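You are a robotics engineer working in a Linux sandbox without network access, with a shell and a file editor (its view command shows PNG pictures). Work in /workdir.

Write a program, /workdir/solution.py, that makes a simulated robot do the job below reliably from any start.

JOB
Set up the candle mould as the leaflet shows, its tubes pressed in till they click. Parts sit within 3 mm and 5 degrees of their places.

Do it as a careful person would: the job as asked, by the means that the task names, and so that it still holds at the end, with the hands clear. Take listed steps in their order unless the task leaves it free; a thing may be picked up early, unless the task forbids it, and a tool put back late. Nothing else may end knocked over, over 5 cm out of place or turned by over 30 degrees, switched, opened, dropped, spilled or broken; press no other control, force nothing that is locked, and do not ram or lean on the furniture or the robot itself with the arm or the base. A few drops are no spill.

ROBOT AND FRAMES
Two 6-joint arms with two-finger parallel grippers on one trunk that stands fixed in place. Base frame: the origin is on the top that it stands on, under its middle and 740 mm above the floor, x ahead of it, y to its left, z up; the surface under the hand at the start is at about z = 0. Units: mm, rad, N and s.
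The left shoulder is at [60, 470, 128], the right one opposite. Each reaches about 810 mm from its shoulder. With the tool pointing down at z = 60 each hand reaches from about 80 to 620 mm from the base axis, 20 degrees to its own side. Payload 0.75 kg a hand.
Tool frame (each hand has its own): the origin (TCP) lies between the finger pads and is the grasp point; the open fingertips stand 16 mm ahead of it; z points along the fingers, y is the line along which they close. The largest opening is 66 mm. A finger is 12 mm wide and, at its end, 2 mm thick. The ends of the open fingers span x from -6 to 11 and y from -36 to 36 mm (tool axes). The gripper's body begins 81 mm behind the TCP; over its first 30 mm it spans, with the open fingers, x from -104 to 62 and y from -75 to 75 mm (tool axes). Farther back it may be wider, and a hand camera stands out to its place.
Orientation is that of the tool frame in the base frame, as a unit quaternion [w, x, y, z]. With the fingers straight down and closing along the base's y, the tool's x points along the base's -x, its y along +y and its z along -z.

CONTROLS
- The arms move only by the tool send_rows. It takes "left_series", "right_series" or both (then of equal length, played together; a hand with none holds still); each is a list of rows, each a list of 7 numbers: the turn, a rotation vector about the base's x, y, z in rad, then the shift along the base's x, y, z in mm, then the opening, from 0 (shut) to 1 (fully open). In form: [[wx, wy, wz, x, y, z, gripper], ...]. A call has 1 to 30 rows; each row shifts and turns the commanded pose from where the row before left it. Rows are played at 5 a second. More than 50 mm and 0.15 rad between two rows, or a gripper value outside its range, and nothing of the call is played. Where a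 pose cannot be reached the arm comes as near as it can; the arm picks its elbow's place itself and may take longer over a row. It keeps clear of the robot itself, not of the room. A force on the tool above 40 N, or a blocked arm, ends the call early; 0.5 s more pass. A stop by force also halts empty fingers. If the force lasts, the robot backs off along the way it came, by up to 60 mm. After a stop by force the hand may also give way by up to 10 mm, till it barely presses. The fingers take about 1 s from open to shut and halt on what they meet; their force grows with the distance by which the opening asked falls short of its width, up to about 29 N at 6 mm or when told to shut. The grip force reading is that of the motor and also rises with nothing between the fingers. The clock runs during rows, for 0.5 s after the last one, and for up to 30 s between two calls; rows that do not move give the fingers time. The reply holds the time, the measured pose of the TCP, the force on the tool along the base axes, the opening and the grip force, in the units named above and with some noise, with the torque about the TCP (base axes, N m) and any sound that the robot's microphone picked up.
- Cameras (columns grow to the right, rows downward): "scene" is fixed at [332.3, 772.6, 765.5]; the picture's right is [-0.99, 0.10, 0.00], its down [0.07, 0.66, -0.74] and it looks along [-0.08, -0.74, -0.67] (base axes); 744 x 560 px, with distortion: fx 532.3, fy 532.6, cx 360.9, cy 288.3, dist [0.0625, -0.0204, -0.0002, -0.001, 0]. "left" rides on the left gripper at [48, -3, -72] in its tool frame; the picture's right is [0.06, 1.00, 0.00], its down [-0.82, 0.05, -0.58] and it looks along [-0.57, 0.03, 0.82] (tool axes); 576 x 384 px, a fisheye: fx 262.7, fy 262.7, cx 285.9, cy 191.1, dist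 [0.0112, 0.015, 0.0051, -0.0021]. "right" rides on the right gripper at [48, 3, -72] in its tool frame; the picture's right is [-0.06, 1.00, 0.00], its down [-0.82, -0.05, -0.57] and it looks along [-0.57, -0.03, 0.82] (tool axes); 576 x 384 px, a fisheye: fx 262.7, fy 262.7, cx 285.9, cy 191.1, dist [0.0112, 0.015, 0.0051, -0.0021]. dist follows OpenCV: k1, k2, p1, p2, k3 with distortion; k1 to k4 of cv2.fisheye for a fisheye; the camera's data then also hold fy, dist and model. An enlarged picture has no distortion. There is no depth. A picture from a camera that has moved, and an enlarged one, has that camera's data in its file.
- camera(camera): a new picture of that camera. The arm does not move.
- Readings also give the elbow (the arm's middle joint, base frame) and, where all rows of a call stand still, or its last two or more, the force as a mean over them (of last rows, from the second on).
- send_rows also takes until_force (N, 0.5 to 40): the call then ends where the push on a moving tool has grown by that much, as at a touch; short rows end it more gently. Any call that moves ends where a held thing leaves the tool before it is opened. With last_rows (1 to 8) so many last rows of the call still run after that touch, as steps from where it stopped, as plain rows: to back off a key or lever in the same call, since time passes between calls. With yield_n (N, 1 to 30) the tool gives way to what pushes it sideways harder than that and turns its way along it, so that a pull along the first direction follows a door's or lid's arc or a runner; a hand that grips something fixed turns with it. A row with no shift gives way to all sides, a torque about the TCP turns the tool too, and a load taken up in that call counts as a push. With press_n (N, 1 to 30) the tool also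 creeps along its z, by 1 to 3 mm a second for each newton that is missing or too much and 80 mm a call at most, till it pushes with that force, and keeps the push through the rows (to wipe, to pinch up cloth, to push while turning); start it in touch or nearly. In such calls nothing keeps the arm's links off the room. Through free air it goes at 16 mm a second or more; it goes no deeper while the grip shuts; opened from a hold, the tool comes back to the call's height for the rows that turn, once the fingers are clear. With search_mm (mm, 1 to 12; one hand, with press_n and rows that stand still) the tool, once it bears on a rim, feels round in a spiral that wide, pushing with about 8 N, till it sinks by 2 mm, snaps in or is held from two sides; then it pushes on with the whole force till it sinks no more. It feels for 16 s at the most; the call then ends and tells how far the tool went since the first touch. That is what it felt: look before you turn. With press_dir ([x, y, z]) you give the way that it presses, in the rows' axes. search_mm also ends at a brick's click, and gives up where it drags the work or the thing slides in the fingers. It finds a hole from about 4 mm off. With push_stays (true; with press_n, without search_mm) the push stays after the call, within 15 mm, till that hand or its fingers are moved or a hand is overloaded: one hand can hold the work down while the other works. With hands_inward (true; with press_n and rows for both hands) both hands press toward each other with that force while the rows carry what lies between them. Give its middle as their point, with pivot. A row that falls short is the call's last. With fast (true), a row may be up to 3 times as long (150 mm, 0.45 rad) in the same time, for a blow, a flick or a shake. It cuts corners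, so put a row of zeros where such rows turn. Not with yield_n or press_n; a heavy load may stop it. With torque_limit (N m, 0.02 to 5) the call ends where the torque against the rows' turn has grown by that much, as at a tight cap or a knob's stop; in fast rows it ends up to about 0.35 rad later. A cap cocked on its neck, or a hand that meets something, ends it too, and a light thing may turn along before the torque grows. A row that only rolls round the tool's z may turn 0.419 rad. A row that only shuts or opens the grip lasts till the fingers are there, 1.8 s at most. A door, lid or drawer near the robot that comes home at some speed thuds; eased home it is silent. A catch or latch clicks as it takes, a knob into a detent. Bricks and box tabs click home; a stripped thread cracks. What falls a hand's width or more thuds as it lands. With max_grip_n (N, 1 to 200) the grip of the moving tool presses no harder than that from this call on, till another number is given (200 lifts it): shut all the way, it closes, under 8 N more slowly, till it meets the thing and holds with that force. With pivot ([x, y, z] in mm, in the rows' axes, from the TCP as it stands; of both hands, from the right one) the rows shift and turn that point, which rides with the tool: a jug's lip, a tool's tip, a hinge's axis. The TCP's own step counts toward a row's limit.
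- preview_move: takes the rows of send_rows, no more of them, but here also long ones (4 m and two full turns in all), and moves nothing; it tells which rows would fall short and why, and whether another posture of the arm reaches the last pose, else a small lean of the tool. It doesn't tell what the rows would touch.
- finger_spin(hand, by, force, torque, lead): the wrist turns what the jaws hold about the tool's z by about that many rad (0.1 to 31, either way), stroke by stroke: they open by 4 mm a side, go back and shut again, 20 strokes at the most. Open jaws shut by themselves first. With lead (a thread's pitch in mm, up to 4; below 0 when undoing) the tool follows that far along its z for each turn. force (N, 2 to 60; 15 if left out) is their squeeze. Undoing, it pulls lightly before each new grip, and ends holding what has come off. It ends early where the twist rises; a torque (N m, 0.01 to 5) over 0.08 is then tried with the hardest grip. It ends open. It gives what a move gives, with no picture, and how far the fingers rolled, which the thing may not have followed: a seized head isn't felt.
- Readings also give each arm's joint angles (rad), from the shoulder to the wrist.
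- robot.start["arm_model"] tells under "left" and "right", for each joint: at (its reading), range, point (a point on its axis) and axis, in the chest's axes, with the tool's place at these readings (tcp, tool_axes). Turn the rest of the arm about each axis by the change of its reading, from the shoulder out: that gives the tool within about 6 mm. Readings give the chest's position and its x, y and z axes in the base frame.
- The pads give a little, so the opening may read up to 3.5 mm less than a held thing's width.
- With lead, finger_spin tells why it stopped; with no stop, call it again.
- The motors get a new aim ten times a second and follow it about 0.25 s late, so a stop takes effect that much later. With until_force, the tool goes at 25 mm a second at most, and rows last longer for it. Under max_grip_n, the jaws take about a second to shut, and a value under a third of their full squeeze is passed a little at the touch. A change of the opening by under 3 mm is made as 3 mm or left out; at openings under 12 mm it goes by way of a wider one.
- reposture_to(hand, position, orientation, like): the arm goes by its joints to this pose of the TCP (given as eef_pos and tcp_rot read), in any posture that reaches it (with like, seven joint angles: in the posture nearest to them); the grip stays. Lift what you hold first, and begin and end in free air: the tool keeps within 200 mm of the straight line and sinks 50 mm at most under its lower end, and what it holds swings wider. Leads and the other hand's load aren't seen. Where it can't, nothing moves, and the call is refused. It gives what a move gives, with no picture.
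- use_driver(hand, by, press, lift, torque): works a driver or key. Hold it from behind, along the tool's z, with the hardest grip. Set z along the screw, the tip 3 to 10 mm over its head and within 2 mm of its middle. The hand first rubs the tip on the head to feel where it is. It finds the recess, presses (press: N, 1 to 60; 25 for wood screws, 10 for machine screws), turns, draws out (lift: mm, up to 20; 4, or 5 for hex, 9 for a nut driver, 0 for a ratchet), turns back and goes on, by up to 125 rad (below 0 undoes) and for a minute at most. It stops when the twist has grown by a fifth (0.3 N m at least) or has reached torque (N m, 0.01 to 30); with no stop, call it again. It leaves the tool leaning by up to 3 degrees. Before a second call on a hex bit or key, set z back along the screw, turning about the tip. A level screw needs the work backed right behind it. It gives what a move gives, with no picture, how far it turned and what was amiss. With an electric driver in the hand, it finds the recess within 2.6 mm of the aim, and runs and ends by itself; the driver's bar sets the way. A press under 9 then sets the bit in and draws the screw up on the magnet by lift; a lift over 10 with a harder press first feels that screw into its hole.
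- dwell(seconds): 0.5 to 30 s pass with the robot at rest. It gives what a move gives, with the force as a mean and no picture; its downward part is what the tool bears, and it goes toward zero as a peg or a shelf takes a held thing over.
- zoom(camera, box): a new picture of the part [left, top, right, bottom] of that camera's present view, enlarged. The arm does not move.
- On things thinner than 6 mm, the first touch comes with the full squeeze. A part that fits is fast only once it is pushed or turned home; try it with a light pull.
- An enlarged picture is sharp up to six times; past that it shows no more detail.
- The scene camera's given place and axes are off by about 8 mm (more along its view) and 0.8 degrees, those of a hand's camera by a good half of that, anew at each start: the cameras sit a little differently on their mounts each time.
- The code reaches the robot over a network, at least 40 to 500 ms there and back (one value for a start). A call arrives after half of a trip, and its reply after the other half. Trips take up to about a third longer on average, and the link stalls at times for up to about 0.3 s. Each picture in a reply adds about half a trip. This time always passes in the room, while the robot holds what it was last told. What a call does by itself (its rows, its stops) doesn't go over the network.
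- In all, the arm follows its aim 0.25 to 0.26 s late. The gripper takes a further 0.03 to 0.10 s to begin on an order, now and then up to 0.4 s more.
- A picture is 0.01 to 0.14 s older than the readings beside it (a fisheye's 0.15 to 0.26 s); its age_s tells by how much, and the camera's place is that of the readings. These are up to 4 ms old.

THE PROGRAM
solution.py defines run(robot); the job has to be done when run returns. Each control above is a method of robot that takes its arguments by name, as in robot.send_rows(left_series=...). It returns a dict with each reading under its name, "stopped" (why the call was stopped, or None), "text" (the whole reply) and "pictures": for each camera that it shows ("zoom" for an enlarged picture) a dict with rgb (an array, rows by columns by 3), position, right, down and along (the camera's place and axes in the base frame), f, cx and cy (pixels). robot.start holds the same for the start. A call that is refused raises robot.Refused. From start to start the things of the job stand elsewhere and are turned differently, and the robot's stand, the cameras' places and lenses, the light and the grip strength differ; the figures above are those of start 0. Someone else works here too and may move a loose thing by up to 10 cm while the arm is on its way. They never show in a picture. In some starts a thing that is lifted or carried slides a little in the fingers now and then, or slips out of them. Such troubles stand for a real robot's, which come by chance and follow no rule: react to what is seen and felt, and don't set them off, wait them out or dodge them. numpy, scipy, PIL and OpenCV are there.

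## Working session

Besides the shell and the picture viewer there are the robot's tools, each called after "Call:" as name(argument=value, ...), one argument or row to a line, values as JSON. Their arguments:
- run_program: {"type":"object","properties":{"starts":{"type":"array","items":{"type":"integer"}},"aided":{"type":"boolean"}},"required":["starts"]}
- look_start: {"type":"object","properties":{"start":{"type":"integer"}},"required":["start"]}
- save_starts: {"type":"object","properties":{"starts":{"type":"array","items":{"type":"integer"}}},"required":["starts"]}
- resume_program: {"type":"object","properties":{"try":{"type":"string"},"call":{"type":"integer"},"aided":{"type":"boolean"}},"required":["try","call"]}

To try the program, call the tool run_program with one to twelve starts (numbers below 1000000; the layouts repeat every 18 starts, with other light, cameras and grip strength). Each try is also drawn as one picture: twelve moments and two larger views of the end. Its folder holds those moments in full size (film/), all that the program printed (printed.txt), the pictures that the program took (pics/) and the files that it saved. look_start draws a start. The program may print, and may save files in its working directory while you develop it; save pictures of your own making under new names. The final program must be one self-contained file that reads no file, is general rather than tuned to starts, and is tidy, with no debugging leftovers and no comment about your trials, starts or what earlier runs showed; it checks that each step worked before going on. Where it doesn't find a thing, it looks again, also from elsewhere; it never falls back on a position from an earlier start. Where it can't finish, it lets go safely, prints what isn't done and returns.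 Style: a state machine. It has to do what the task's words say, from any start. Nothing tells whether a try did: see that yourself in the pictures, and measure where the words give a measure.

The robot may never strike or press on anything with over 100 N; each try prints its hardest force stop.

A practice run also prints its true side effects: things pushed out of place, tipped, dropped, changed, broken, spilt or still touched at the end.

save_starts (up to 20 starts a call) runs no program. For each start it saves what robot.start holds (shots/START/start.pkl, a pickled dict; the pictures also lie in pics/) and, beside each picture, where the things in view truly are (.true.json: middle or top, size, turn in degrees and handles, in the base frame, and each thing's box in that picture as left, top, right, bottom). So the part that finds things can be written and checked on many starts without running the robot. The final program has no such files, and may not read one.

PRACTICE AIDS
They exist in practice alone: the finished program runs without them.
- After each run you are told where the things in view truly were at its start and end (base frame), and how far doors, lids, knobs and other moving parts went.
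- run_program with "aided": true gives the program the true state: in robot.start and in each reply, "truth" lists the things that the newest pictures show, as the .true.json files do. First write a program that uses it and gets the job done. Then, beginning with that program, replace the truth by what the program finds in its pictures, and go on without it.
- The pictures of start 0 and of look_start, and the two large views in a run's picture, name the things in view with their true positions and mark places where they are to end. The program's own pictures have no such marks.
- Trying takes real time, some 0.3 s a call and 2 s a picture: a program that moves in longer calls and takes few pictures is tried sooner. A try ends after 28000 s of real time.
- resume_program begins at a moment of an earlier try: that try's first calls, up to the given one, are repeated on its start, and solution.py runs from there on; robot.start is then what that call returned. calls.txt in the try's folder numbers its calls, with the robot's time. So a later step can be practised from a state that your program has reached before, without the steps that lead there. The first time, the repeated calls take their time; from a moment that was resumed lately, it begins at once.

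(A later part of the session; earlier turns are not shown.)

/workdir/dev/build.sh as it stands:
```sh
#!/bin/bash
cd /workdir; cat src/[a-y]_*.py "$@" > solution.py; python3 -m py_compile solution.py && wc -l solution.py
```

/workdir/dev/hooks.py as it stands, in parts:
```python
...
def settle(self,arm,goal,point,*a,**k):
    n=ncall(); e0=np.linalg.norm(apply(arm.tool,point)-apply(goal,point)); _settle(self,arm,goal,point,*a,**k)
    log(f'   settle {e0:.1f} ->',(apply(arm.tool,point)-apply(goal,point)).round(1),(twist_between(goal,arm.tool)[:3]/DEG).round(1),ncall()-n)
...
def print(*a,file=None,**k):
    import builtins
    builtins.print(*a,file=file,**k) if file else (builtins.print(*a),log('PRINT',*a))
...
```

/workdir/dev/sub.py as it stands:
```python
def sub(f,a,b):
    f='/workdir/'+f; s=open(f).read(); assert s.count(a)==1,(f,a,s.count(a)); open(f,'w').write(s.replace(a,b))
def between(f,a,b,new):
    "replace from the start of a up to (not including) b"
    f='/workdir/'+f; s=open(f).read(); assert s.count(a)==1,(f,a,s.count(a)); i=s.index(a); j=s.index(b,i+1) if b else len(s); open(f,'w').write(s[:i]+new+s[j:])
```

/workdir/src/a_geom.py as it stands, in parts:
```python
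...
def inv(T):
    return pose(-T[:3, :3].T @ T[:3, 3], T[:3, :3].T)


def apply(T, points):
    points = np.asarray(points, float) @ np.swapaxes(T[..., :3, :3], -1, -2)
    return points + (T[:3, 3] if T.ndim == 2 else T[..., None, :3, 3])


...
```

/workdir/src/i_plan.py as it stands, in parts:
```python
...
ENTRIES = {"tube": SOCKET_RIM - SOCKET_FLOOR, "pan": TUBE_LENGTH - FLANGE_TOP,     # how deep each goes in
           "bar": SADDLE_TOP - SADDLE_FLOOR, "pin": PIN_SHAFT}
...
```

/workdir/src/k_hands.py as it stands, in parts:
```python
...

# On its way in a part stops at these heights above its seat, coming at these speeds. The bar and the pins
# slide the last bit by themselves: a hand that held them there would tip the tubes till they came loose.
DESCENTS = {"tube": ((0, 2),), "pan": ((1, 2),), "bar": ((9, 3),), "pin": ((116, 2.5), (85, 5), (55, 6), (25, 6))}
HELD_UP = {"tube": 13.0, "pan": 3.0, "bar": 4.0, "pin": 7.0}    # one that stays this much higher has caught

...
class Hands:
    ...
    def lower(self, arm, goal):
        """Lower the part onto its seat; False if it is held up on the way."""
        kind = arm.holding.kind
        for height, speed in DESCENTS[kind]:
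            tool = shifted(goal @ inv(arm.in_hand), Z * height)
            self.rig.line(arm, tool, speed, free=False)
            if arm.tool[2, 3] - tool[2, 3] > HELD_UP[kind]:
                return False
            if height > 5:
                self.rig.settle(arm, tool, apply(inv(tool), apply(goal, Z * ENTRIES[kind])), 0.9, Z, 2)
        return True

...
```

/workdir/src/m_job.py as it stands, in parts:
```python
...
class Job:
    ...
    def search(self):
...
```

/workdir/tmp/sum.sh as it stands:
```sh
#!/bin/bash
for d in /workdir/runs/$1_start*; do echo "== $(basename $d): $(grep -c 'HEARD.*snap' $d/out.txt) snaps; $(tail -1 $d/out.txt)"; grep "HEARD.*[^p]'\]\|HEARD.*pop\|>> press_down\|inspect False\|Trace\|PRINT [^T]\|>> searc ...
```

Call:
run_program(
  starts=[181,182,183,184,185,186,187,188,189,190],
)

```text
start 181: the program ran to its end; ended at 756 s after 368 calls; force stops 0; side effects: none; picture: runs/041_start181/film.png
truly, at the start (base frame, mm): pouring pan middle [328.0, 230.0, 13.0], turned -2.0 degrees; wick bar middle [145.0, 138.0, 9.0], turned 15.0 degrees; wick pin middle [99.0, -309.0, 79.0], turned 90.0 degrees; wick pin middle [99.0, -249.0, 79.0], turned 90.0 degrees; wick pin middle [99.0, -189.0, 79.0], turned 90.0 degrees; mould tube middle [164.0, -308.0, 14.0], turned 7.0 degrees; mould tube middle [267.0, -430.0, 14.0], turned 89.0 degrees; mould tube middle [-34.0, -180.0, 14.0], turned -14.0 degrees; tube block middle [220.0, -270.0, 11.0], turned 90.0 degrees; pin block middle [100.0, -250.0, 25.0], turned 90.0 degrees
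truly, at the end (base frame, mm): pouring pan middle [191.0, 0.0, 147.0], turned 90.0 degrees; wick bar middle [190.0, 0.0, 158.0], turned -90.0 degrees; wick pin middle [191.0, 0.0, 111.0], turned 15.0 degrees; wick pin middle [190.0, 60.0, 111.0], turned 76.0 degrees; wick pin middle [190.0, -59.0, 111.0], turned -165.0 degrees; mould tube middle [190.0, 0.0, 80.0], turned -72.0 degrees; mould tube middle [190.0, 60.0, 80.0], turned -105.0 degrees; mould tube middle [190.0, -60.0, 80.0], turned -148.0 degrees; tube block middle [220.0, -270.0, 11.0], turned 90.0 degrees; pin block middle [100.0, -250.0, 25.0], turned 90.0 degrees
The candle mould is set up.

start 182: the program ran to its end; ended at 862 s after 442 calls; force stops 0; side effects: none; picture: runs/041_start182/film.png
truly, at the start (base frame, mm): pouring pan middle [194.0, -308.0, 13.0], turned 135.0 degrees; wick bar middle [438.0, -158.0, 9.0], turned -161.0 degrees; wick pin middle [536.0, 261.0, 79.0], turned -99.0 degrees; wick pin middle [526.0, 201.0, 79.0], turned -99.0 degrees; mould tube middle [418.0, 178.0, 14.0], turned -110.0 degrees; mould tube middle [281.0, 491.0, 14.0], turned 47.0 degrees; mould tube middle [381.0, 284.0, 14.0], turned 167.0 degrees; tube block middle [280.0, 320.0, 11.0], turned -90.0 degrees; pin block middle [525.0, 202.0, 25.0], turned -99.0 degrees; leaflet middle [700.0, 19.0, 133.0], turned -93.0 degrees
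truly, at the end (base frame, mm): pouring pan middle [311.0, 51.0, 147.0], turned -90.0 degrees; wick bar middle [311.0, 51.0, 158.0], turned -90.0 degrees; wick pin middle [311.0, 50.0, 111.0], turned -91.0 degrees; wick pin middle [311.0, 111.0, 111.0], turned -77.0 degrees; wick pin middle [312.0, -8.0, 111.0], turned -71.0 degrees; mould tube middle [310.0, -10.0, 80.0], turned -30.0 degrees; mould tube middle [310.0, 50.0, 80.0], turned -1.0 degrees; mould tube middle [310.0, 110.0, 80.0], turned -46.0 degrees; tube block middle [280.0, 320.0, 11.0], turned -90.0 degrees; pin block middle [525.0, 202.0, 25.0], turned -99.0 degrees
carry: stopped in row 5 (left hand): the held thing left the tool; the commanded pose is now the measured one
set_in: the pan does not go in
set_in: the pan does not go in
The candle mould is set up.

start 183: the program ran to its end; ended at 849 s after 428 calls; force stops 0; side effects: none; picture: runs/041_start183/film.png
truly, at the start (base frame, mm): pouring pan middle [282.0, -318.0, 13.0], turned 135.0 degrees; wick bar middle [170.0, -18.0, 9.0], turned 100.0 degrees; wick pin middle [517.0, 226.0, 79.0], turned -119.0 degrees; wick pin middle [487.0, 174.0, 79.0], turned -119.0 degrees; wick pin middle [458.0, 121.0, 79.0], turned -119.0 degrees; mould tube middle [527.0, 339.0, 14.0], turned 25.0 degrees; mould tube middle [149.0, 165.0, 14.0], turned 32.0 degrees; mould tube middle [281.0, 378.0, 14.0], turned 95.0 degrees; tube block middle [280.0, 220.0, 11.0], turned -90.0 degrees; pin block middle [487.0, 175.0, 25.0], turned -119.0 degrees
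truly, at the end (base frame, mm): pouring pan middle [311.0, -50.0, 147.0], turned 90.0 degrees; wick bar middle [311.0, -51.0, 158.0], turned -90.0 degrees; wick pin middle [311.0, 9.0, 111.0], turned -104.0 degrees; wick pin middle [311.0, -51.0, 111.0], turned -87.0 degrees; wick pin middle [312.0, -110.0, 111.0], turned -111.0 degrees; mould tube middle [310.0, 10.0, 80.0], turned 45.0 degrees; mould tube middle [310.0, -110.0, 80.0], turned 180.0 degrees; mould tube middle [310.0, -50.0, 80.0], turned -12.0 degrees; tube block middle [280.0, 220.0, 11.0], turned -90.0 degrees; pin block middle [486.0, 175.0, 25.0], turned -120.0 degrees
set_in: the pan does not go in
The candle mould is set up.

start 184: the program ran to its end; ended at 761 s after 352 calls; force stops 0; side effects: none; picture: runs/041_start184/film.png
truly, at the start (base frame, mm): pouring pan middle [198.0, -256.0, 13.0], turned 122.0 degrees; wick bar middle [387.0, -409.0, 9.0], turned 123.0 degrees; wick pin middle [387.0, 245.0, 79.0], turned -102.0 degrees; wick pin middle [374.0, 186.0, 79.0], turned -102.0 degrees; wick pin middle [362.0, 127.0, 79.0], turned -102.0 degrees; mould tube middle [148.0, -32.0, 14.0], turned -66.0 degrees; mould tube middle [253.0, 402.0, 14.0], turned 21.0 degrees; mould tube middle [243.0, -46.0, 14.0], turned -10.0 degrees; pin block middle [373.0, 187.0, 25.0], turned -102.0 degrees; tube block middle [280.0, 220.0, 11.0], turned -90.0 degrees; leaflet middle [568.0, -71.0, 133.0], turned -98.0 degrees
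truly, at the end (base frame, mm): pouring pan middle [310.0, -49.0, 147.0], turned -90.0 degrees; wick bar middle [310.0, -49.0, 158.0], turned 90.0 degrees; wick pin middle [309.0, 10.0, 111.0], turned -84.0 degrees; wick pin middle [310.0, -49.0, 111.0], turned -45.0 degrees; wick pin middle [311.0, -109.0, 111.0], turned -51.0 degrees; mould tube middle [310.0, 10.0, 80.0], turned 58.0 degrees; mould tube middle [310.0, -50.0, 80.0], turned 90.0 degrees; mould tube middle [310.0, -110.0, 80.0], turned 180.0 degrees; tube block middle [280.0, 220.0, 11.0], turned -90.0 degrees; pin block middle [372.0, 186.0, 25.0], turned -101.0 degrees
The candle mould is set up.

start 185: the program ran to its end; ended at 768 s after 368 calls; force stops 0; side effects: none; picture: runs/041_start185/film.png
truly, at the start (base frame, mm): pouring pan middle [492.0, -353.0, 13.0], turned 157.0 degrees; wick bar middle [391.0, -218.0, 9.0], turned 167.0 degrees; wick pin middle [359.0, 306.0, 79.0], turned -67.0 degrees; wick pin middle [383.0, 251.0, 79.0], turned -67.0 degrees; wick pin middle [407.0, 196.0, 79.0], turned -67.0 degrees; mould tube middle [325.0, 101.0, 14.0], turned -83.0 degrees; mould tube middle [164.0, -2.0, 14.0], turned -53.0 degrees; mould tube middle [185.0, 186.0, 14.0], turned 163.0 degrees; tube block middle [280.0, 220.0, 11.0], turned -90.0 degrees; pin block middle [381.0, 251.0, 25.0], turned -67.0 degrees; leaflet middle [667.0, -29.0, 133.0], turned -77.0 degrees
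truly, at the end (base frame, mm): pouring pan middle [311.0, -50.0, 147.0], turned 90.0 degrees; wick bar middle [311.0, -51.0, 158.0], turned 90.0 degrees; wick pin middle [311.0, 8.0, 111.0], turned -48.0 degrees; wick pin middle [311.0, -51.0, 111.0], turned -165.0 degrees; wick pin middle [311.0, -111.0, 111.0], turned -102.0 degrees; mould tube middle [310.0, 10.0, 80.0], turned 13.0 degrees; mould tube middle [310.0, -110.0, 80.0], turned 74.0 degrees; mould tube middle [310.0, -50.0, 80.0], turned 89.0 degrees; pin block middle [380.0, 253.0, 25.0], turned -66.0 degrees; tube block middle [280.0, 220.0, 11.0], turned -90.0 degrees
The candle mould is set up.

start 186: the program ran to its end; ended at 745 s after 375 calls; force stops 0; side effects: none; picture: runs/041_start186/film.png
truly, at the start (base frame, mm): pouring pan middle [152.0, -255.0, 13.0], turned -11.0 degrees; wick bar middle [334.0, -180.0, 9.0], turned 130.0 degrees; wick pin middle [424.0, 238.0, 79.0], turned -81.0 degrees; wick pin middle [434.0, 179.0, 79.0], turned -81.0 degrees; wick pin middle [443.0, 120.0, 79.0], turned -81.0 degrees; mould tube middle [246.0, 104.0, 60.0], turned 52.0 degrees; mould tube middle [214.0, 35.0, 14.0], turned -35.0 degrees; mould tube middle [214.0, -71.0, 14.0], turned -3.0 degrees; pin block middle [432.0, 179.0, 25.0], turned -81.0 degrees; tube block middle [280.0, 320.0, 11.0], turned -90.0 degrees; leaflet middle [669.0, 21.0, 133.0], turned -85.0 degrees
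truly, at the end (base frame, mm): pouring pan middle [309.0, 50.0, 147.0], turned -90.0 degrees; wick bar middle [309.0, 49.0, 158.0], turned 90.0 degrees; wick pin middle [309.0, 109.0, 111.0], turned -23.0 degrees; wick pin middle [308.0, 49.0, 111.0], turned -35.0 degrees; wick pin middle [309.0, -10.0, 111.0], turned -77.0 degrees; mould tube middle [310.0, 50.0, 80.0], turned -15.0 degrees; mould tube middle [310.0, 110.0, 80.0], turned 15.0 degrees; mould tube middle [310.0, -10.0, 80.0], turned -152.0 degrees; tube block middle [280.0, 320.0, 11.0], turned -90.0 degrees; pin block middle [432.0, 179.0, 25.0], turned -81.0 degrees
set_in: the pan does not go in
The candle mould is set up.

start 187: the program ran to its end; ended at 724 s after 361 calls; force stops 0; side effects: none; picture: runs/041_start187/film.png
truly, at the start (base frame, mm): pouring pan middle [183.0, -248.0, 13.0], turned -74.0 degrees; wick bar middle [156.0, 9.0, 9.0], turned -23.0 degrees; wick pin middle [509.0, 315.0, 79.0], turned -113.0 degrees; wick pin middle [485.0, 260.0, 79.0], turned -113.0 degrees; wick pin middle [462.0, 205.0, 79.0], turned -113.0 degrees; mould tube middle [369.0, 496.0, 14.0], turned 141.0 degrees; mould tube middle [300.0, 187.0, 14.0], turned 94.0 degrees; mould tube middle [129.0, 315.0, 14.0], turned -52.0 degrees; tube block middle [280.0, 320.0, 11.0], turned -90.0 degrees; pin block middle [484.0, 261.0, 25.0], turned -113.0 degrees; leaflet middle [693.0, -52.0, 133.0], turned -95.0 degrees
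truly, at the end (base frame, mm): pouring pan middle [310.0, 49.0, 147.0], turned 90.0 degrees; wick bar middle [310.0, 49.0, 158.0], turned 89.0 degrees; wick pin middle [310.0, 109.0, 111.0], turned -114.0 degrees; wick pin middle [310.0, 48.0, 111.0], turned -113.0 degrees; wick pin middle [310.0, -11.0, 111.0], turned -3.0 degrees; mould tube middle [310.0, 50.0, 80.0], turned -11.0 degrees; mould tube middle [310.0, -10.0, 80.0], turned 65.0 degrees; mould tube middle [310.0, 110.0, 80.0], turned -15.0 degrees; tube block middle [280.0, 320.0, 11.0], turned -90.0 degrees; pin block middle [484.0, 261.0, 25.0], turned -113.0 degrees
take: the tube is not under the hand
The candle mould is set up.

start 188: the program ran to its end; ended at 716 s after 369 calls; force stops 0; side effects: none; picture: runs/041_start188/film.png
truly, at the start (base frame, mm): pouring pan middle [332.0, -290.0, 13.0], turned 103.0 degrees; wick bar middle [122.0, -112.0, 9.0], turned -113.0 degrees; wick pin middle [359.0, 254.0, 79.0], turned -91.0 degrees; wick pin middle [358.0, 194.0, 79.0], turned -91.0 degrees; wick pin middle [358.0, 134.0, 79.0], turned -91.0 degrees; mould tube middle [181.0, 41.0, 14.0], turned -122.0 degrees; mould tube middle [468.0, 40.0, 14.0], turned -91.0 degrees; mould tube middle [481.0, 272.0, 14.0], turned -129.0 degrees; pin block middle [357.0, 195.0, 25.0], turned -91.0 degrees; tube block middle [280.0, 220.0, 11.0], turned -90.0 degrees; leaflet middle [677.0, 26.0, 133.0], turned -92.0 degrees
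truly, at the end (base frame, mm): pouring pan middle [310.0, -51.0, 147.0], turned -90.0 degrees; wick bar middle [311.0, -52.0, 158.0], turned 90.0 degrees; wick pin middle [310.0, 8.0, 111.0], turned -55.0 degrees; wick pin middle [310.0, -52.0, 111.0], turned -45.0 degrees; wick pin middle [311.0, -112.0, 111.0], turned -30.0 degrees; mould tube middle [310.0, 10.0, 80.0], turned 57.0 degrees; mould tube middle [310.0, -110.0, 80.0], turned -30.0 degrees; mould tube middle [310.0, -50.0, 80.0], turned 74.0 degrees; tube block middle [280.0, 220.0, 11.0], turned -90.0 degrees; pin block middle [357.0, 193.0, 25.0], turned -91.0 degrees
The candle mould is set up.

start 189: the program ran to its end; ended at 926 s after 370 calls; force stops 0; side effects: none; picture: runs/041_start189/film.png
truly, at the start (base frame, mm): pouring pan middle [165.0, -116.0, 13.0], turned 78.0 degrees; wick bar middle [303.0, -361.0, 9.0], turned 17.0 degrees; wick pin middle [522.0, 175.0, 79.0], turned -118.0 degrees; wick pin middle [494.0, 122.0, 79.0], turned -118.0 degrees; wick pin middle [465.0, 69.0, 79.0], turned -118.0 degrees; mould tube middle [160.0, 140.0, 14.0], turned 169.0 degrees; mould tube middle [231.0, 47.0, 14.0], turned -50.0 degrees; mould tube middle [369.0, 174.0, 14.0], turned 163.0 degrees; tube block middle [280.0, 220.0, 11.0], turned -90.0 degrees; pin block middle [493.0, 123.0, 25.0], turned -118.0 degrees; leaflet middle [711.0, -124.0, 133.0], turned -91.0 degrees
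truly, at the end (base frame, mm): pouring pan middle [310.0, -51.0, 147.0], turned -90.0 degrees; wick bar middle [310.0, -51.0, 158.0], turned -90.0 degrees; wick pin middle [310.0, 8.0, 111.0], turned 155.0 degrees; wick pin middle [311.0, -51.0, 111.0], turned 154.0 degrees; wick pin middle [310.0, -111.0, 111.0], turned -114.0 degrees; mould tube middle [310.0, -110.0, 80.0], turned 89.0 degrees; mould tube middle [310.0, -50.0, 80.0], turned -15.0 degrees; mould tube middle [310.0, 10.0, 80.0], turned -160.0 degrees; tube block middle [280.0, 220.0, 11.0], turned -90.0 degrees
take: the tube is not under the hand
The candle mould is set up.

start 190: the program ran to its end; ended at 959 s after 388 calls; force stops 0; side effects: none; picture: runs/041_start190/film.png
truly, at the start (base frame, mm): pouring pan middle [47.0, -281.0, 13.0], turned -1.0 degrees; wick bar middle [343.0, -187.0, 9.0], turned 110.0 degrees; wick pin middle [296.0, 208.0, 79.0], turned -79.0 degrees; wick pin middle [308.0, 149.0, 79.0], turned -79.0 degrees; wick pin middle [320.0, 90.0, 79.0], turned -79.0 degrees; mould tube middle [66.0, 152.0, 14.0], turned 167.0 degrees; mould tube middle [180.0, 339.0, 14.0], turned -118.0 degrees; mould tube middle [311.0, -21.0, 14.0], turned -157.0 degrees; pin block middle [306.0, 149.0, 25.0], turned -79.0 degrees; tube block middle [180.0, 220.0, 11.0], turned -90.0 degrees; leaflet middle [543.0, -115.0, 133.0], turned -91.0 degrees
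truly, at the end (base frame, mm): pouring pan middle [210.0, -49.0, 147.0], turned 90.0 degrees; wick bar middle [210.0, -48.0, 158.0], turned -90.0 degrees; wick pin middle [211.0, 11.0, 111.0], turned -175.0 degrees; wick pin middle [210.0, -48.0, 111.0], turned -104.0 degrees; wick pin middle [210.0, -108.0, 111.0], turned -99.0 degrees; mould tube middle [210.0, 10.0, 80.0], turned 55.0 degrees; mould tube middle [210.0, -110.0, 80.0], turned 90.0 degrees; mould tube middle [210.0, -50.0, 80.0], turned 57.0 degrees; tube block middle [180.0, 220.0, 11.0], turned -90.0 degrees; pin block middle [307.0, 149.0, 25.0], turned -78.0 degrees
The candle mould is set up.
```

```bash
cd /workdir && tmp/sum.sh 041 150 | grep -v "HEARD \['heard: snap'\]"; for s in 182 183 186; do echo == $s; awk '/>> take.*pan/{p=1} /inspect .* pan$|inspect True pan/{p=0} p' runs/041_start$s/out.txt | grep "lined\|lowered\|measure stand\|settle" | cut -c1-130; done; echo; grep -B14 -A8 "pop, pop" runs/040_start173/out.txt | cut -c1-150
```

```text
== 041_start181: 3 snaps; [368] END real 627 cpu 88 MB 245
[135] >> put_down 279s c2 
== 041_start182: 4 snaps; [442] END real 694 cpu 107 MB 220
[136] PRINT carry: stopped in row 5 (left hand): the held thing left the tool; the commanded pose is now the measured one
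[144] >> search 307s c2 
[214]    HEARD ['heard: pop'] play ['follow', 'line', 'lower', 'lower', 'set_in']
[214]    lowered False [ 0.2  0.  -0.  -0.   0.2  4.5] [0.2, -0.6, -1.2] 53.6 31.7 ['heard: pop']
[214] PRINT set_in: the pan does not go in
[235]    lowered False [ 0.5 -0.1 -0.   0.4  0.9  5.6] [0.0, -0.5, -0.1] 53.6 32.1 []
[235] PRINT set_in: the pan does not go in
[435]    inspect False pin 
== 041_start183: 3 snaps; [428] END real 668 cpu 93 MB 209
[90] >> press_down 211s c0 
[148] >> press_down 324s c1 
[203] >> press_down 437s c2 
[247]    lowered False [ 0.2 -0.1  0.2  0.6  0.9  5. ] [1.1, 2.7, 2.2] 53.8 23.0 []
[247] PRINT set_in: the pan does not go in
== 041_start184: 3 snaps; [352] END real 643 cpu 97 MB 232
== 041_start185: 3 snaps; [368] END real 652 cpu 96 MB 236
[359]    inspect False pin 
== 041_start186: 3 snaps; [375] END real 684 cpu 114 MB 230
[190]    lowered False [ 0.3 -0.2 -0.4  0.5  0.8  4.4] [1.8, 2.7, 1.3] 53.6 32.9 []
[190] PRINT set_in: the pan does not go in
== 041_start187: 3 snaps; [361] END real 631 cpu 96 MB 209
[58] PRINT take: the tube is not under the hand
[59] >> search 163s c0 
== 041_start188: 3 snaps; [369] END real 633 cpu 97 MB 225
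== 041_start189: 3 snaps; [370] END real 713 cpu 111 MB 221
[59] PRINT take: the tube is not under the hand
[60] >> search 193s c0 
== 041_start190: 3 snaps; [388] END real 722 cpu 103 MB 252
[125] >> press_down 324s c1 
[158] >> put_down 398s c2 
== 182
[195]    settle 2.3 -> [ 0.1 -0.3 -0.2] [-0.1 -0.1 -0.2] 3
[197]    settle 1.6 -> [ 0.   0.  -0.1] [-0.   0.1  0. ] 1
[203]    fit111 measure stand 0.88 n222 m0.66 [ 0.2 -0.2  0.1 -0.2 -0.3  0.9]
[207]    settle 2.6 -> [ 1.4 -0.5 -0.1] [-0.1 -0.2 -0.1] 3
[208]    fit113 measure stand 0.81 n228 m0.63 [-0.   0.1  0.2 -2.2 -2.3  0.2]
[210]    settle 0.7 -> [-0.3  0.2  0.2] [0.1 0.  0.1] 1
[211]    fit115 measure stand 0.80 n214 m0.64 [ 0.2  0.1  0.1 -1.4 -1.1  0.8]
[212]    settle 0.4 -> [ 0.  -0.2  0.3] [-0.   0.  -0.1] 0
[213]    fit117 measure stand 0.83 n215 m0.65 [ 0.2 -0.2  0.1 -0.3 -0.5  0.8]
[213]    lined [ 0.   0.  -0.1 -0.4 -0.8 11.3] [-0.7, 0.3, -2.2] 53.6 31.8 []
[214]    lowered False [ 0.2  0.  -0.  -0.   0.2  4.5] [0.2, -0.6, -1.2] 53.6 31.7 ['heard: pop']
[218]    fit123 measure stand 0.86 n212 m0.63 [ 0.1 -0.2  0.1 -0.4 -0.5  1. ]
[222]    settle 3.3 -> [-0.3  0.6  0.4] [0.1 0.1 0.1] 3
[223]    fit125 measure stand 0.87 n220 m0.66 [ 0.2  0.4  0.1 -1.5 -0.6  0.8]
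[224]    settle 1.0 -> [0.1 0.3 1. ] [ 0.3 -0.1  0.1] 0
[225]    fit127 measure stand 0.80 n210 m0.63 [ 0.1 -0.1  0.2 -1.7 -1.5  0.5]
[229]    settle 3.4 -> [-0.6 -1.3 -0.6] [-0.4  0.1  0.2] 3
[230]    fit129 measure stand 0.85 n214 m0.67 [ 0.2  0.1  0.1 -0.8 -0.8  0.9]
[233]    settle 0.7 -> [-0.2 -0.3  1. ] [-0.  -0.1  0.2] 2
[234]    fit131 measure stand 0.86 n217 m0.66 [ 0.2 -0.2  0.1  0.1 -0.5  1. ]
[234]    lined [-0.  -0.1  0.1 -0.5 -0.6 11.9] [-5.4, -8.0, -5.1] 53.6 31.7 []
[235]    lowered False [ 0.5 -0.1 -0.   0.4  0.9  5.6] [0.0, -0.5, -0.1] 53.6 32.1 []
[239]    fit137 measure stand 0.86 n243 m0.63 [ 0.3 -0.2  0.  -0.  -0.   0.6]
[242]    settle 0.9 -> [ 0.2 -0.1  1.3] [ 0.2 -0.1 -0.1] 2
[243]    fit139 measure stand 0.83 n221 m0.65 [ 0.1  0.1  0.1 -0.9 -0.5  0.6]
[246]    settle 1.4 -> [-0.2 -0.2  0.9] [0.  0.1 0. ] 2
[247]    fit141 measure stand 0.86 n217 m0.66 [ 0.2 -0.1  0.1 -0.3 -0.6  0.8]
[247]    lined [ 0.   0.1  0.1 -0.4  0.  11.7] [-0.2, 1.1, -2.7] 53.6 31.5 []
[248]    lowered True [ 0.   0.2 -0.  -0.5 -0.4  1.4] [3.2, 5.2, -1.2] 53.6 32.4 []
[251]    fit142 measure stand 1.00 n202 m0.83 [ 0.1 -0.   0.1 -0.3 -0.3  0.9]
== 183
[231]    settle 2.3 -> [-0.4  0.4 -0. ] [ 0.  -0.1  0. ] 2
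[233]    settle 1.5 -> [ 1.   0.1 -0.2] [ 0.1 -0.2  0. ] 1
[238]    fit102 measure stand 0.78 n225 m0.48 [-0.3 -0.2  0.1  0.3  0.7  0.6]
[242]    settle 2.1 -> [ 0.  -0.9 -0.6] [-0.   0.  -0.1] 3
[243]    fit104 measure stand 0.68 n218 m0.44 [-0.1 -0.1  0.   0.2  0.7  0.3]
[245]    settle 2.9 -> [ 0.2  0.1 -0.5] [ 0.1 -0.2 -0. ] 1
[246]    fit106 measure stand 0.71 n200 m0.47 [ 0.  -0.1  0.1  0.3  1.   0.5]
[246]    lined [ 0.1 -0.2 -0.1  0.3  0.1 10.3] [1.3, 1.5, -2.1] 53.8 23.1 []
[247]    lowered False [ 0.2 -0.1  0.2  0.6  0.9  5. ] [1.1, 2.7, 2.2] 53.8 23.0 []
[251]    fit112 measure stand 0.79 n228 m0.47 [-0.3 -0.3  0.   0.6  0.7  0.9]
[255]    settle 3.2 -> [-1.2 -1.  -0. ] [-0.2  0.2  0. ] 3
[256]    fit114 measure stand 0.71 n210 m0.45 [-0.2 -0.1  0.   0.   0.7  0.2]
[258]    settle 1.1 -> [ 0.3  0.2 -0.2] [ 0.1 -0.2  0.1] 1
[259]    fit116 measure stand 0.80 n181 m0.49 [ 0.  -0.1  0.1 -0.5  0.3  0.5]
[260]    settle 0.6 -> [ 0.  -0.2 -0.6] [-0.1  0.1 -0.2] 0
[261]    fit118 measure stand 0.66 n203 m0.45 [-0.1 -0.1  0.1  0.2  0.8  0.2]
[264]    settle 1.3 -> [ 0.   0.4 -0.4] [-0.1  0.   0.1] 2
[265]    fit120 measure stand 0.74 n191 m0.48 [ 0.  -0.2  0.1  0.3  1.3  0.5]
[265]    lined [-0.1  0.   0.1 -0.   0.3 10.3] [-0.4, 3.0, -2.2] 53.8 23.6 []
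[266]    lowered True [ 0.2 -0.1 -0.2  0.4 -0.2  1.3] [2.3, 2.5, -0.8] 53.8 23.5 []
[269]    fit121 measure stand 0.98 n179 m0.64 [-0.1  0.   0.   0.2  1.   0.9]
== 186
[173]    settle 1.7 -> [-0.1  0.2 -0.5] [ 0.1 -0.2  0.2] 1
[176]    settle 1.4 -> [-0.3 -0.3 -0.2] [-0.2  0.1 -0.1] 2
[181]    fit86 measure stand 0.84 n218 m0.59 [-0.   0.  -0.1  0.2  1.1  0.4]
[183]    settle 2.5 -> [ 0.  -0.5 -0.1] [-0.4  0.1  0.2] 1
[184]    fit88 measure stand 0.82 n231 m0.60 [-0.1  0.1  0.   0.1  0.7  0.5]
[188]    settle 2.3 -> [ 0.9 -0.3  0.2] [-0.2 -0.2 -0. ] 3
[189]    fit90 measure stand 0.80 n205 m0.56 [-0.1  0.  -0.   0.4  0.5  0.3]
[189]    lined [-0.1 -0.3  0.   0.7  0.  11.5] [0.0, -1.9, -3.2] 53.6 32.6 []
[190]    lowered False [ 0.3 -0.2 -0.4  0.5  0.8  4.4] [1.8, 2.7, 1.3] 53.6 32.9 []
[194]    fit96 measure stand 0.85 n216 m0.59 [-0.  -0.  -0.   0.3  1.1  0.3]
[198]    settle 1.1 -> [ 0.3  0.1 -0.1] [-0.1 -0.1 -0.1] 3
[199]    fit98 measure stand 0.85 n225 m0.61 [-0.1  0.1 -0.   0.2  0.8  0.1]
[203]    settle 3.7 -> [-1.   0.2 -0.5] [ 0.2  0.1 -0. ] 3
[204]    fit100 measure stand 0.79 n195 m0.59 [ 0.  -0.1 -0.1  0.5  1.3  0.5]
[204]    lined [ 0.2  0.1  0.  -0.8  0.3 10.2] [0.9, 1.6, -0.2] 53.6 32.7 []
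[205]    lowered True [-0.2  0.1  0.2 -0.5 -0.2  1.2] [-2.3, -3.8, -2.8] 53.6 32.9 []
[208]    fit101 measure stand 1.00 n204 m0.77 [-0.   0.  -0.  -0.   1.2  0.2]

[335]    fit167 measure bar 0.83 n100 m0.47 [-0.2 -0.   0.4 -0.9 -3.6  5.3]
[339]    settle 3.1 -> [ 0.1  0.7 -2.5] [ 0.4 -0.1 -0. ] 3
[340]    fit168 measure_held pin 0.87 n189 m0.55 [ 0.   0.1  0.  -0.3  0.  -0. ]
[340]    fit169 measure bar 0.85 n99 m0.48 [-0.2  0.   0.6 -0.8 -1.2  4.5]
[344]    settle 1.8 -> [ 1.  -0.5 -1.3] [ 0.1 -0.2  0. ] 3
[345]    fit170 measure_held pin 0.85 n189 m0.53 [-0.3 -0.3  0.   0.6 -0.6  0.2]
[345]    fit171 measure bar 0.86 n101 m0.50 [-0.2  0.   0.5 -0.7 -1.   4.3]
[349]    settle 1.7 -> [ 0.2  0.6 -1.4] [ 0.2 -0.1  0. ] 3
[350]    fit172 measure_held pin 0.89 n190 m0.56 [ 0.1  0.2 -0.  -0.5  0.3 -0.1]
[350]    fit173 measure bar 0.84 n98 m0.48 [-0.2  0.   0.6 -0.7 -1.2  4.1]
[350]    lined [  0.3   0.1  -0.   -0.5   1.2 133.7] [0.7, 1.0, -1.2] 14.3 31.2 []
[351]    settle 0.7 -> [0.4 0.6 0.1] [-0.  -0.2 -0.2] 0
[354]    settle 4.2 -> [0.2 0.1 0.4] [0.  0.  0.1] 2
[355]    settle 2.0 -> [ 0.1 -0.3 -2. ] [ 0.2 -0.1 -0.3] 0
[358]    HEARD ['heard: pop, pop, pop'] play ['follow', 'line', 'settle', 'settle', 'lower']
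[358]    settle 2.5 -> [ 0.6 -1.4  2.2] [-0.3 -0.1 -0.2] 2
[358]    lowered True [-0.3 -0.1 -0.2  0.8 -1.9 27.2] [-0.5, -3.7, 0.3] 14.3 30.8 ['heard: pop, pop, pop']
[358] >> release 706s c0 
[359]    HEARD ['heard: snap, snap, snap'] play ['set_gap', 'let_go', 'release', 'g', 'run']
[361]    fit174 measure bar 0.89 n65 m0.48 [-0.1  0.1  0.1 -0.4 -1.7  3.9]
[361]    fit175 inspect pin 0.95 n76 m0.48 [-0.2  0.   0.  -0.1 -0.2 -0.1]
[361]    fit176 inspect pin 0.97 n76 m0.50 [-1.2  0.1  0.  -0.4 -2.7  0.4]
[361]    inspect True pin 
[361] >> choose 710s c3 
[361] >> check 710s c3 
```

```bash
cd /workdir && python3 - <<'E'
import re,glob,numpy as np
rows={}
for f in sorted(glob.glob('runs/0[34]*_start*/out.txt')):
    kind=None; lined=None
    for l in open(f):
        m=re.search(r">> take .*\('(\w+)', '(\w+)'",l)
        if m: kind=m[2]
        m=re.search(r"(lined|lowered (\w+)) \[([^\]]*)\]",l)
        if m:
            v=[float(x) for x in m[3].split()]
            if m[1]=='lined': lined=v
            else: rows.setdefault(kind,[]).append((f.split('/')[1],m[2],lined,v))
for k,r in rows.items():
    print(k,len(r),sum(x[1]=='False' for x in r))
for x in rows['pan']: print(x[0],x[1],'lined',x[2][3:],'low',x[3][3:],x[3][:3])
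E
```

```text
tube 156 0
pan 58 6
bar 56 0
pin 156 0
035_start127 True lined [0.5, -0.1, 11.5] low [-1.0, -0.5, 2.0] [-0.1, 0.1, -0.2]
035_start132 False lined [-0.6, 0.4, 11.1] low [0.8, 0.2, 4.1] [0.2, -0.2, 0.1]
035_start132 True lined [-0.8, -0.2, 11.5] low [0.7, 0.4, 1.1] [-0.0, -0.0, 0.1]
035_start133 True lined [0.0, 0.3, 11.2] low [-0.4, -0.1, 1.5] [0.2, 0.2, 0.4]
035_start136 True lined [0.3, 0.7, 11.0] low [0.1, 0.2, 1.3] [0.2, -0.1, 0.0]
035_start138 True lined [0.0, 0.4, 11.9] low [-1.0, 0.5, 2.1] [0.1, 0.2, 0.0]
035_start145 True lined [0.0, -0.0, 12.1] low [-0.1, 0.9, 1.2] [-0.1, 0.0, 0.1]
036_start135 True lined [0.3, -0.0, 10.5] low [-0.4, 0.3, 1.1] [0.0, 0.1, -0.2]
036_start137 True lined [-0.4, -0.4, 9.7] low [0.0, 1.0, 2.5] [0.2, -0.0, -0.1]
036_start139 True lined [-0.0, -0.3, 10.3] low [-1.2, -0.3, 1.8] [-0.1, 0.1, 0.3]
036_start140 True lined [-0.4, -0.4, 11.0] low [0.4, 0.5, 1.1] [0.0, -0.1, -0.2]
036_start141 True lined [-0.1, 0.5, 10.8] low [-1.0, -1.0, 1.5] [-0.3, -0.0, 0.3]
036_start144 True lined [-0.1, 0.4, 10.8] low [-0.5, -0.4, 1.0] [0.2, 0.1, 0.0]
036_start147 True lined [0.3, 0.7, 10.7] low [-0.1, -1.1, 1.1] [-0.1, -0.1, 0.1]
037_start134 True lined [-0.8, 0.2, 9.6] low [-0.7, -0.3, 1.6] [-0.2, 0.0, 0.1]
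037_start142 True lined [0.3, 0.4, 11.1] low [-0.2, -0.4, 3.2] [-0.1, 0.1, 0.0]
037_start143 True lined [0.9, 0.3, 11.8] low [-0.2, -0.5, 1.2] [0.1, 0.2, 0.2]
037_start146 True lined [0.0, -0.5, 11.6] low [-0.2, 0.3, 1.6] [0.1, -0.0, 0.0]
037_start148 True lined [0.2, 0.8, 10.6] low [0.3, 0.4, 1.3] [0.1, -0.1, -0.2]
037_start149 True lined [0.1, -0.2, 10.2] low [0.6, 0.9, 1.9] [-0.0, -0.2, 0.1]
037_start150 True lined [-0.2, -0.3, 11.0] low [0.4, 0.7, 1.3] [0.2, -0.0, 0.1]
037_start151 True lined [-0.4, 0.7, 12.2] low [-0.6, 0.2, 2.3] [0.1, 0.0, 0.2]
037_start152 True lined [-0.2, -0.3, 11.1] low [0.4, 1.2, 1.0] [0.2, -0.1, -0.0]
037_start153 True lined [-0.0, -0.2, 11.0] low [-0.0, 0.6, 1.8] [0.0, 0.0, -0.1]
039_start156 True lined [0.1, -0.4, 11.0] low [-0.5, 0.3, 1.2] [0.0, 0.1, 0.2]
039_start163 True lined [0.7, 0.4, 10.6] low [0.3, -0.4, 3.7] [-0.3, -0.0, 0.1]
039_start164 True lined [-0.3, -0.5, 8.7] low [0.2, 0.3, 0.7] [0.2, -0.0, -0.2]
039_start165 True lined [0.7, -0.1, 10.5] low [-0.6, 0.9, 1.1] [0.1, 0.0, -0.0]
039_start166 True lined [0.6, 0.5, 10.4] low [-0.8, -0.4, 0.9] [-0.1, 0.0, -0.0]
039_start167 True lined [-0.6, -0.5, 11.0] low [-0.0, 0.1, 1.2] [0.1, -0.0, -0.1]
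039_start168 True lined [-0.7, -0.4, 11.3] low [-0.1, 0.5, 1.7] [-0.0, 0.2, -0.1]
039_start169 False lined [-0.3, -0.1, 10.0] low [0.0, 1.3, 4.9] [0.3, 0.0, 0.0]
039_start169 True lined [-0.0, -0.3, 10.6] low [-0.1, 0.8, 1.1] [0.1, 0.1, -0.0]
039_start170 True lined [0.6, 0.2, 12.3] low [0.4, 1.0, 1.2] [0.0, 0.1, 0.0]
040_start171 True lined [-0.8, 0.1, 10.3] low [0.3, 0.6, 3.3] [0.1, -0.2, 0.1]
040_start172 True lined [-0.5, 0.6, 10.8] low [-0.2, 0.7, 1.1] [0.2, 0.1, -0.0]
040_start173 True lined [-0.3, 0.2, 9.9] low [0.2, 1.0, 3.1] [0.2, -0.2, 0.2]
040_start174 True lined [-0.3, 0.0, 10.5] low [-0.6, 0.2, 0.9] [0.2, 0.1, 0.2]
040_start175 True lined [-0.3, 0.3, 11.5] low [0.3, -0.3, 1.1] [0.1, -0.2, 0.1]
040_start176 True lined [-0.3, -0.8, 11.0] low [0.1, -0.3, 1.1] [-0.2, -0.1, 0.1]
040_start177 True lined [-0.4, 0.2, 12.1] low [0.1, 0.6, 0.4] [-0.2, 0.2, 0.0]
040_start178 True lined [0.2, 0.1, 10.1] low [-0.4, -1.2, 3.4] [-0.2, 0.1, 0.3]
040_start179 True lined [0.4, -0.2, 11.7] low [0.4, 1.3, 1.5] [0.2, 0.0, 0.1]
040_start180 True lined [0.2, 0.5, 11.4] low [0.1, -0.1, 1.1] [0.2, -0.1, -0.0]
041_start181 True lined [0.0, -0.2, 11.6] low [0.4, -0.2, 1.0] [0.2, 0.0, -0.1]
041_start182 False lined [-0.4, -0.8, 11.3] low [-0.0, 0.2, 4.5] [0.2, 0.0, -0.0]
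041_start182 False lined [-0.5, -0.6, 11.9] low [0.4, 0.9, 5.6] [0.5, -0.1, -0.0]
041_start182 True lined [-0.4, 0.0, 11.7] low [-0.5, -0.4, 1.4] [0.0, 0.2, -0.0]
041_start183 False lined [0.3, 0.1, 10.3] low [0.6, 0.9, 5.0] [0.2, -0.1, 0.2]
041_start183 True lined [-0.0, 0.3, 10.3] low [0.4, -0.2, 1.3] [0.2, -0.1, -0.2]
041_start184 True lined [-0.5, 0.1, 11.6] low [0.5, 0.5, 1.2] [0.2, -0.2, -0.1]
041_start185 True lined [0.2, -0.3, 11.5] low [-1.0, -1.0, 1.3] [0.2, 0.1, -0.1]
041_start186 False lined [0.7, 0.0, 11.5] low [0.5, 0.8, 4.4] [0.3, -0.2, -0.4]
041_start186 True lined [-0.8, 0.3, 10.2] low [-0.5, -0.2, 1.2] [-0.2, 0.1, 0.2]
041_start187 True lined [0.2, -0.7, 14.5] low [-0.4, -1.4, 1.4] [-0.0, 0.1, 0.1]
041_start188 True lined [0.1, 0.3, 10.1] low [0.5, 0.5, 1.4] [0.1, -0.1, -0.1]
041_start189 True lined [0.5, 0.0, 10.6] low [-0.0, 0.6, 2.6] [0.1, 0.0, 0.1]
041_start190 True lined [-0.0, 0.5, 10.4] low [0.2, 0.2, 2.2] [-0.2, -0.0, -0.1]
```

```bash
cd /workdir && python3 - <<'E'
import sys; sys.path.insert(0,'dev')
from sub import sub
sub('src/k_hands.py','''# On its way in a part stops at these heights above its seat, coming at these speeds. The bar and the pins
# slide the last bit by themselves: a hand that held them there would tip the tubes till they came loose.
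DESCENTS = {"tube": ((0, 2),), "pan": ((1, 2),), "bar": ((9, 3),), "pin": ((116, 2.5), (85, 5), (55, 6), (25, 6))}
''','''# A part's stops on its way in: height above its seat, speed, and corrections of the hand's pose there. The bar and
# the pins slide the last bit by themselves: a hand that held them there would tip the tubes till they came loose.
DESCENTS = {"tube": ((0, 2, 0),), "pan": ((1, 2, 0),), "bar": ((9, 3, 2),),
            "pin": ((116, 2.5, 2), (85, 5, 2), (55, 6, 2), (25, 6, 0))}
''')
sub('src/k_hands.py','''        for height, speed in DESCENTS[kind]:''','''        for height, speed, corrections in DESCENTS[kind]:''')
sub('src/k_hands.py','''            if height > 5:
                self.rig.settle(arm, tool, apply(inv(tool), apply(goal, Z * ENTRIES[kind])), 0.9, Z, 2)
''','''            self.rig.settle(arm, tool, apply(inv(tool), apply(goal, Z * ENTRIES[kind])), 0.9, Z, corrections)
''')
E
awk 'length>120{print FILENAME":"FNR": "length}' src/*.py; sed -n '/def lower/,/return True/p' src/k_hands.py; dev/build.sh dev/hooks.py
```

```text
    def lower(self, arm, goal):
        """Lower the part onto its seat; False if it is held up on the way."""
        kind = arm.holding.kind
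        for height, speed, corrections in DESCENTS[kind]:
            tool = shifted(goal @ inv(arm.in_hand), Z * height)
            self.rig.line(arm, tool, speed, free=False)
            if arm.tool[2, 3] - tool[2, 3] > HELD_UP[kind]:
                return False
            self.rig.settle(arm, tool, apply(inv(tool), apply(goal, Z * ENTRIES[kind])), 0.9, Z, corrections)
        return True
2524 solution.py
```

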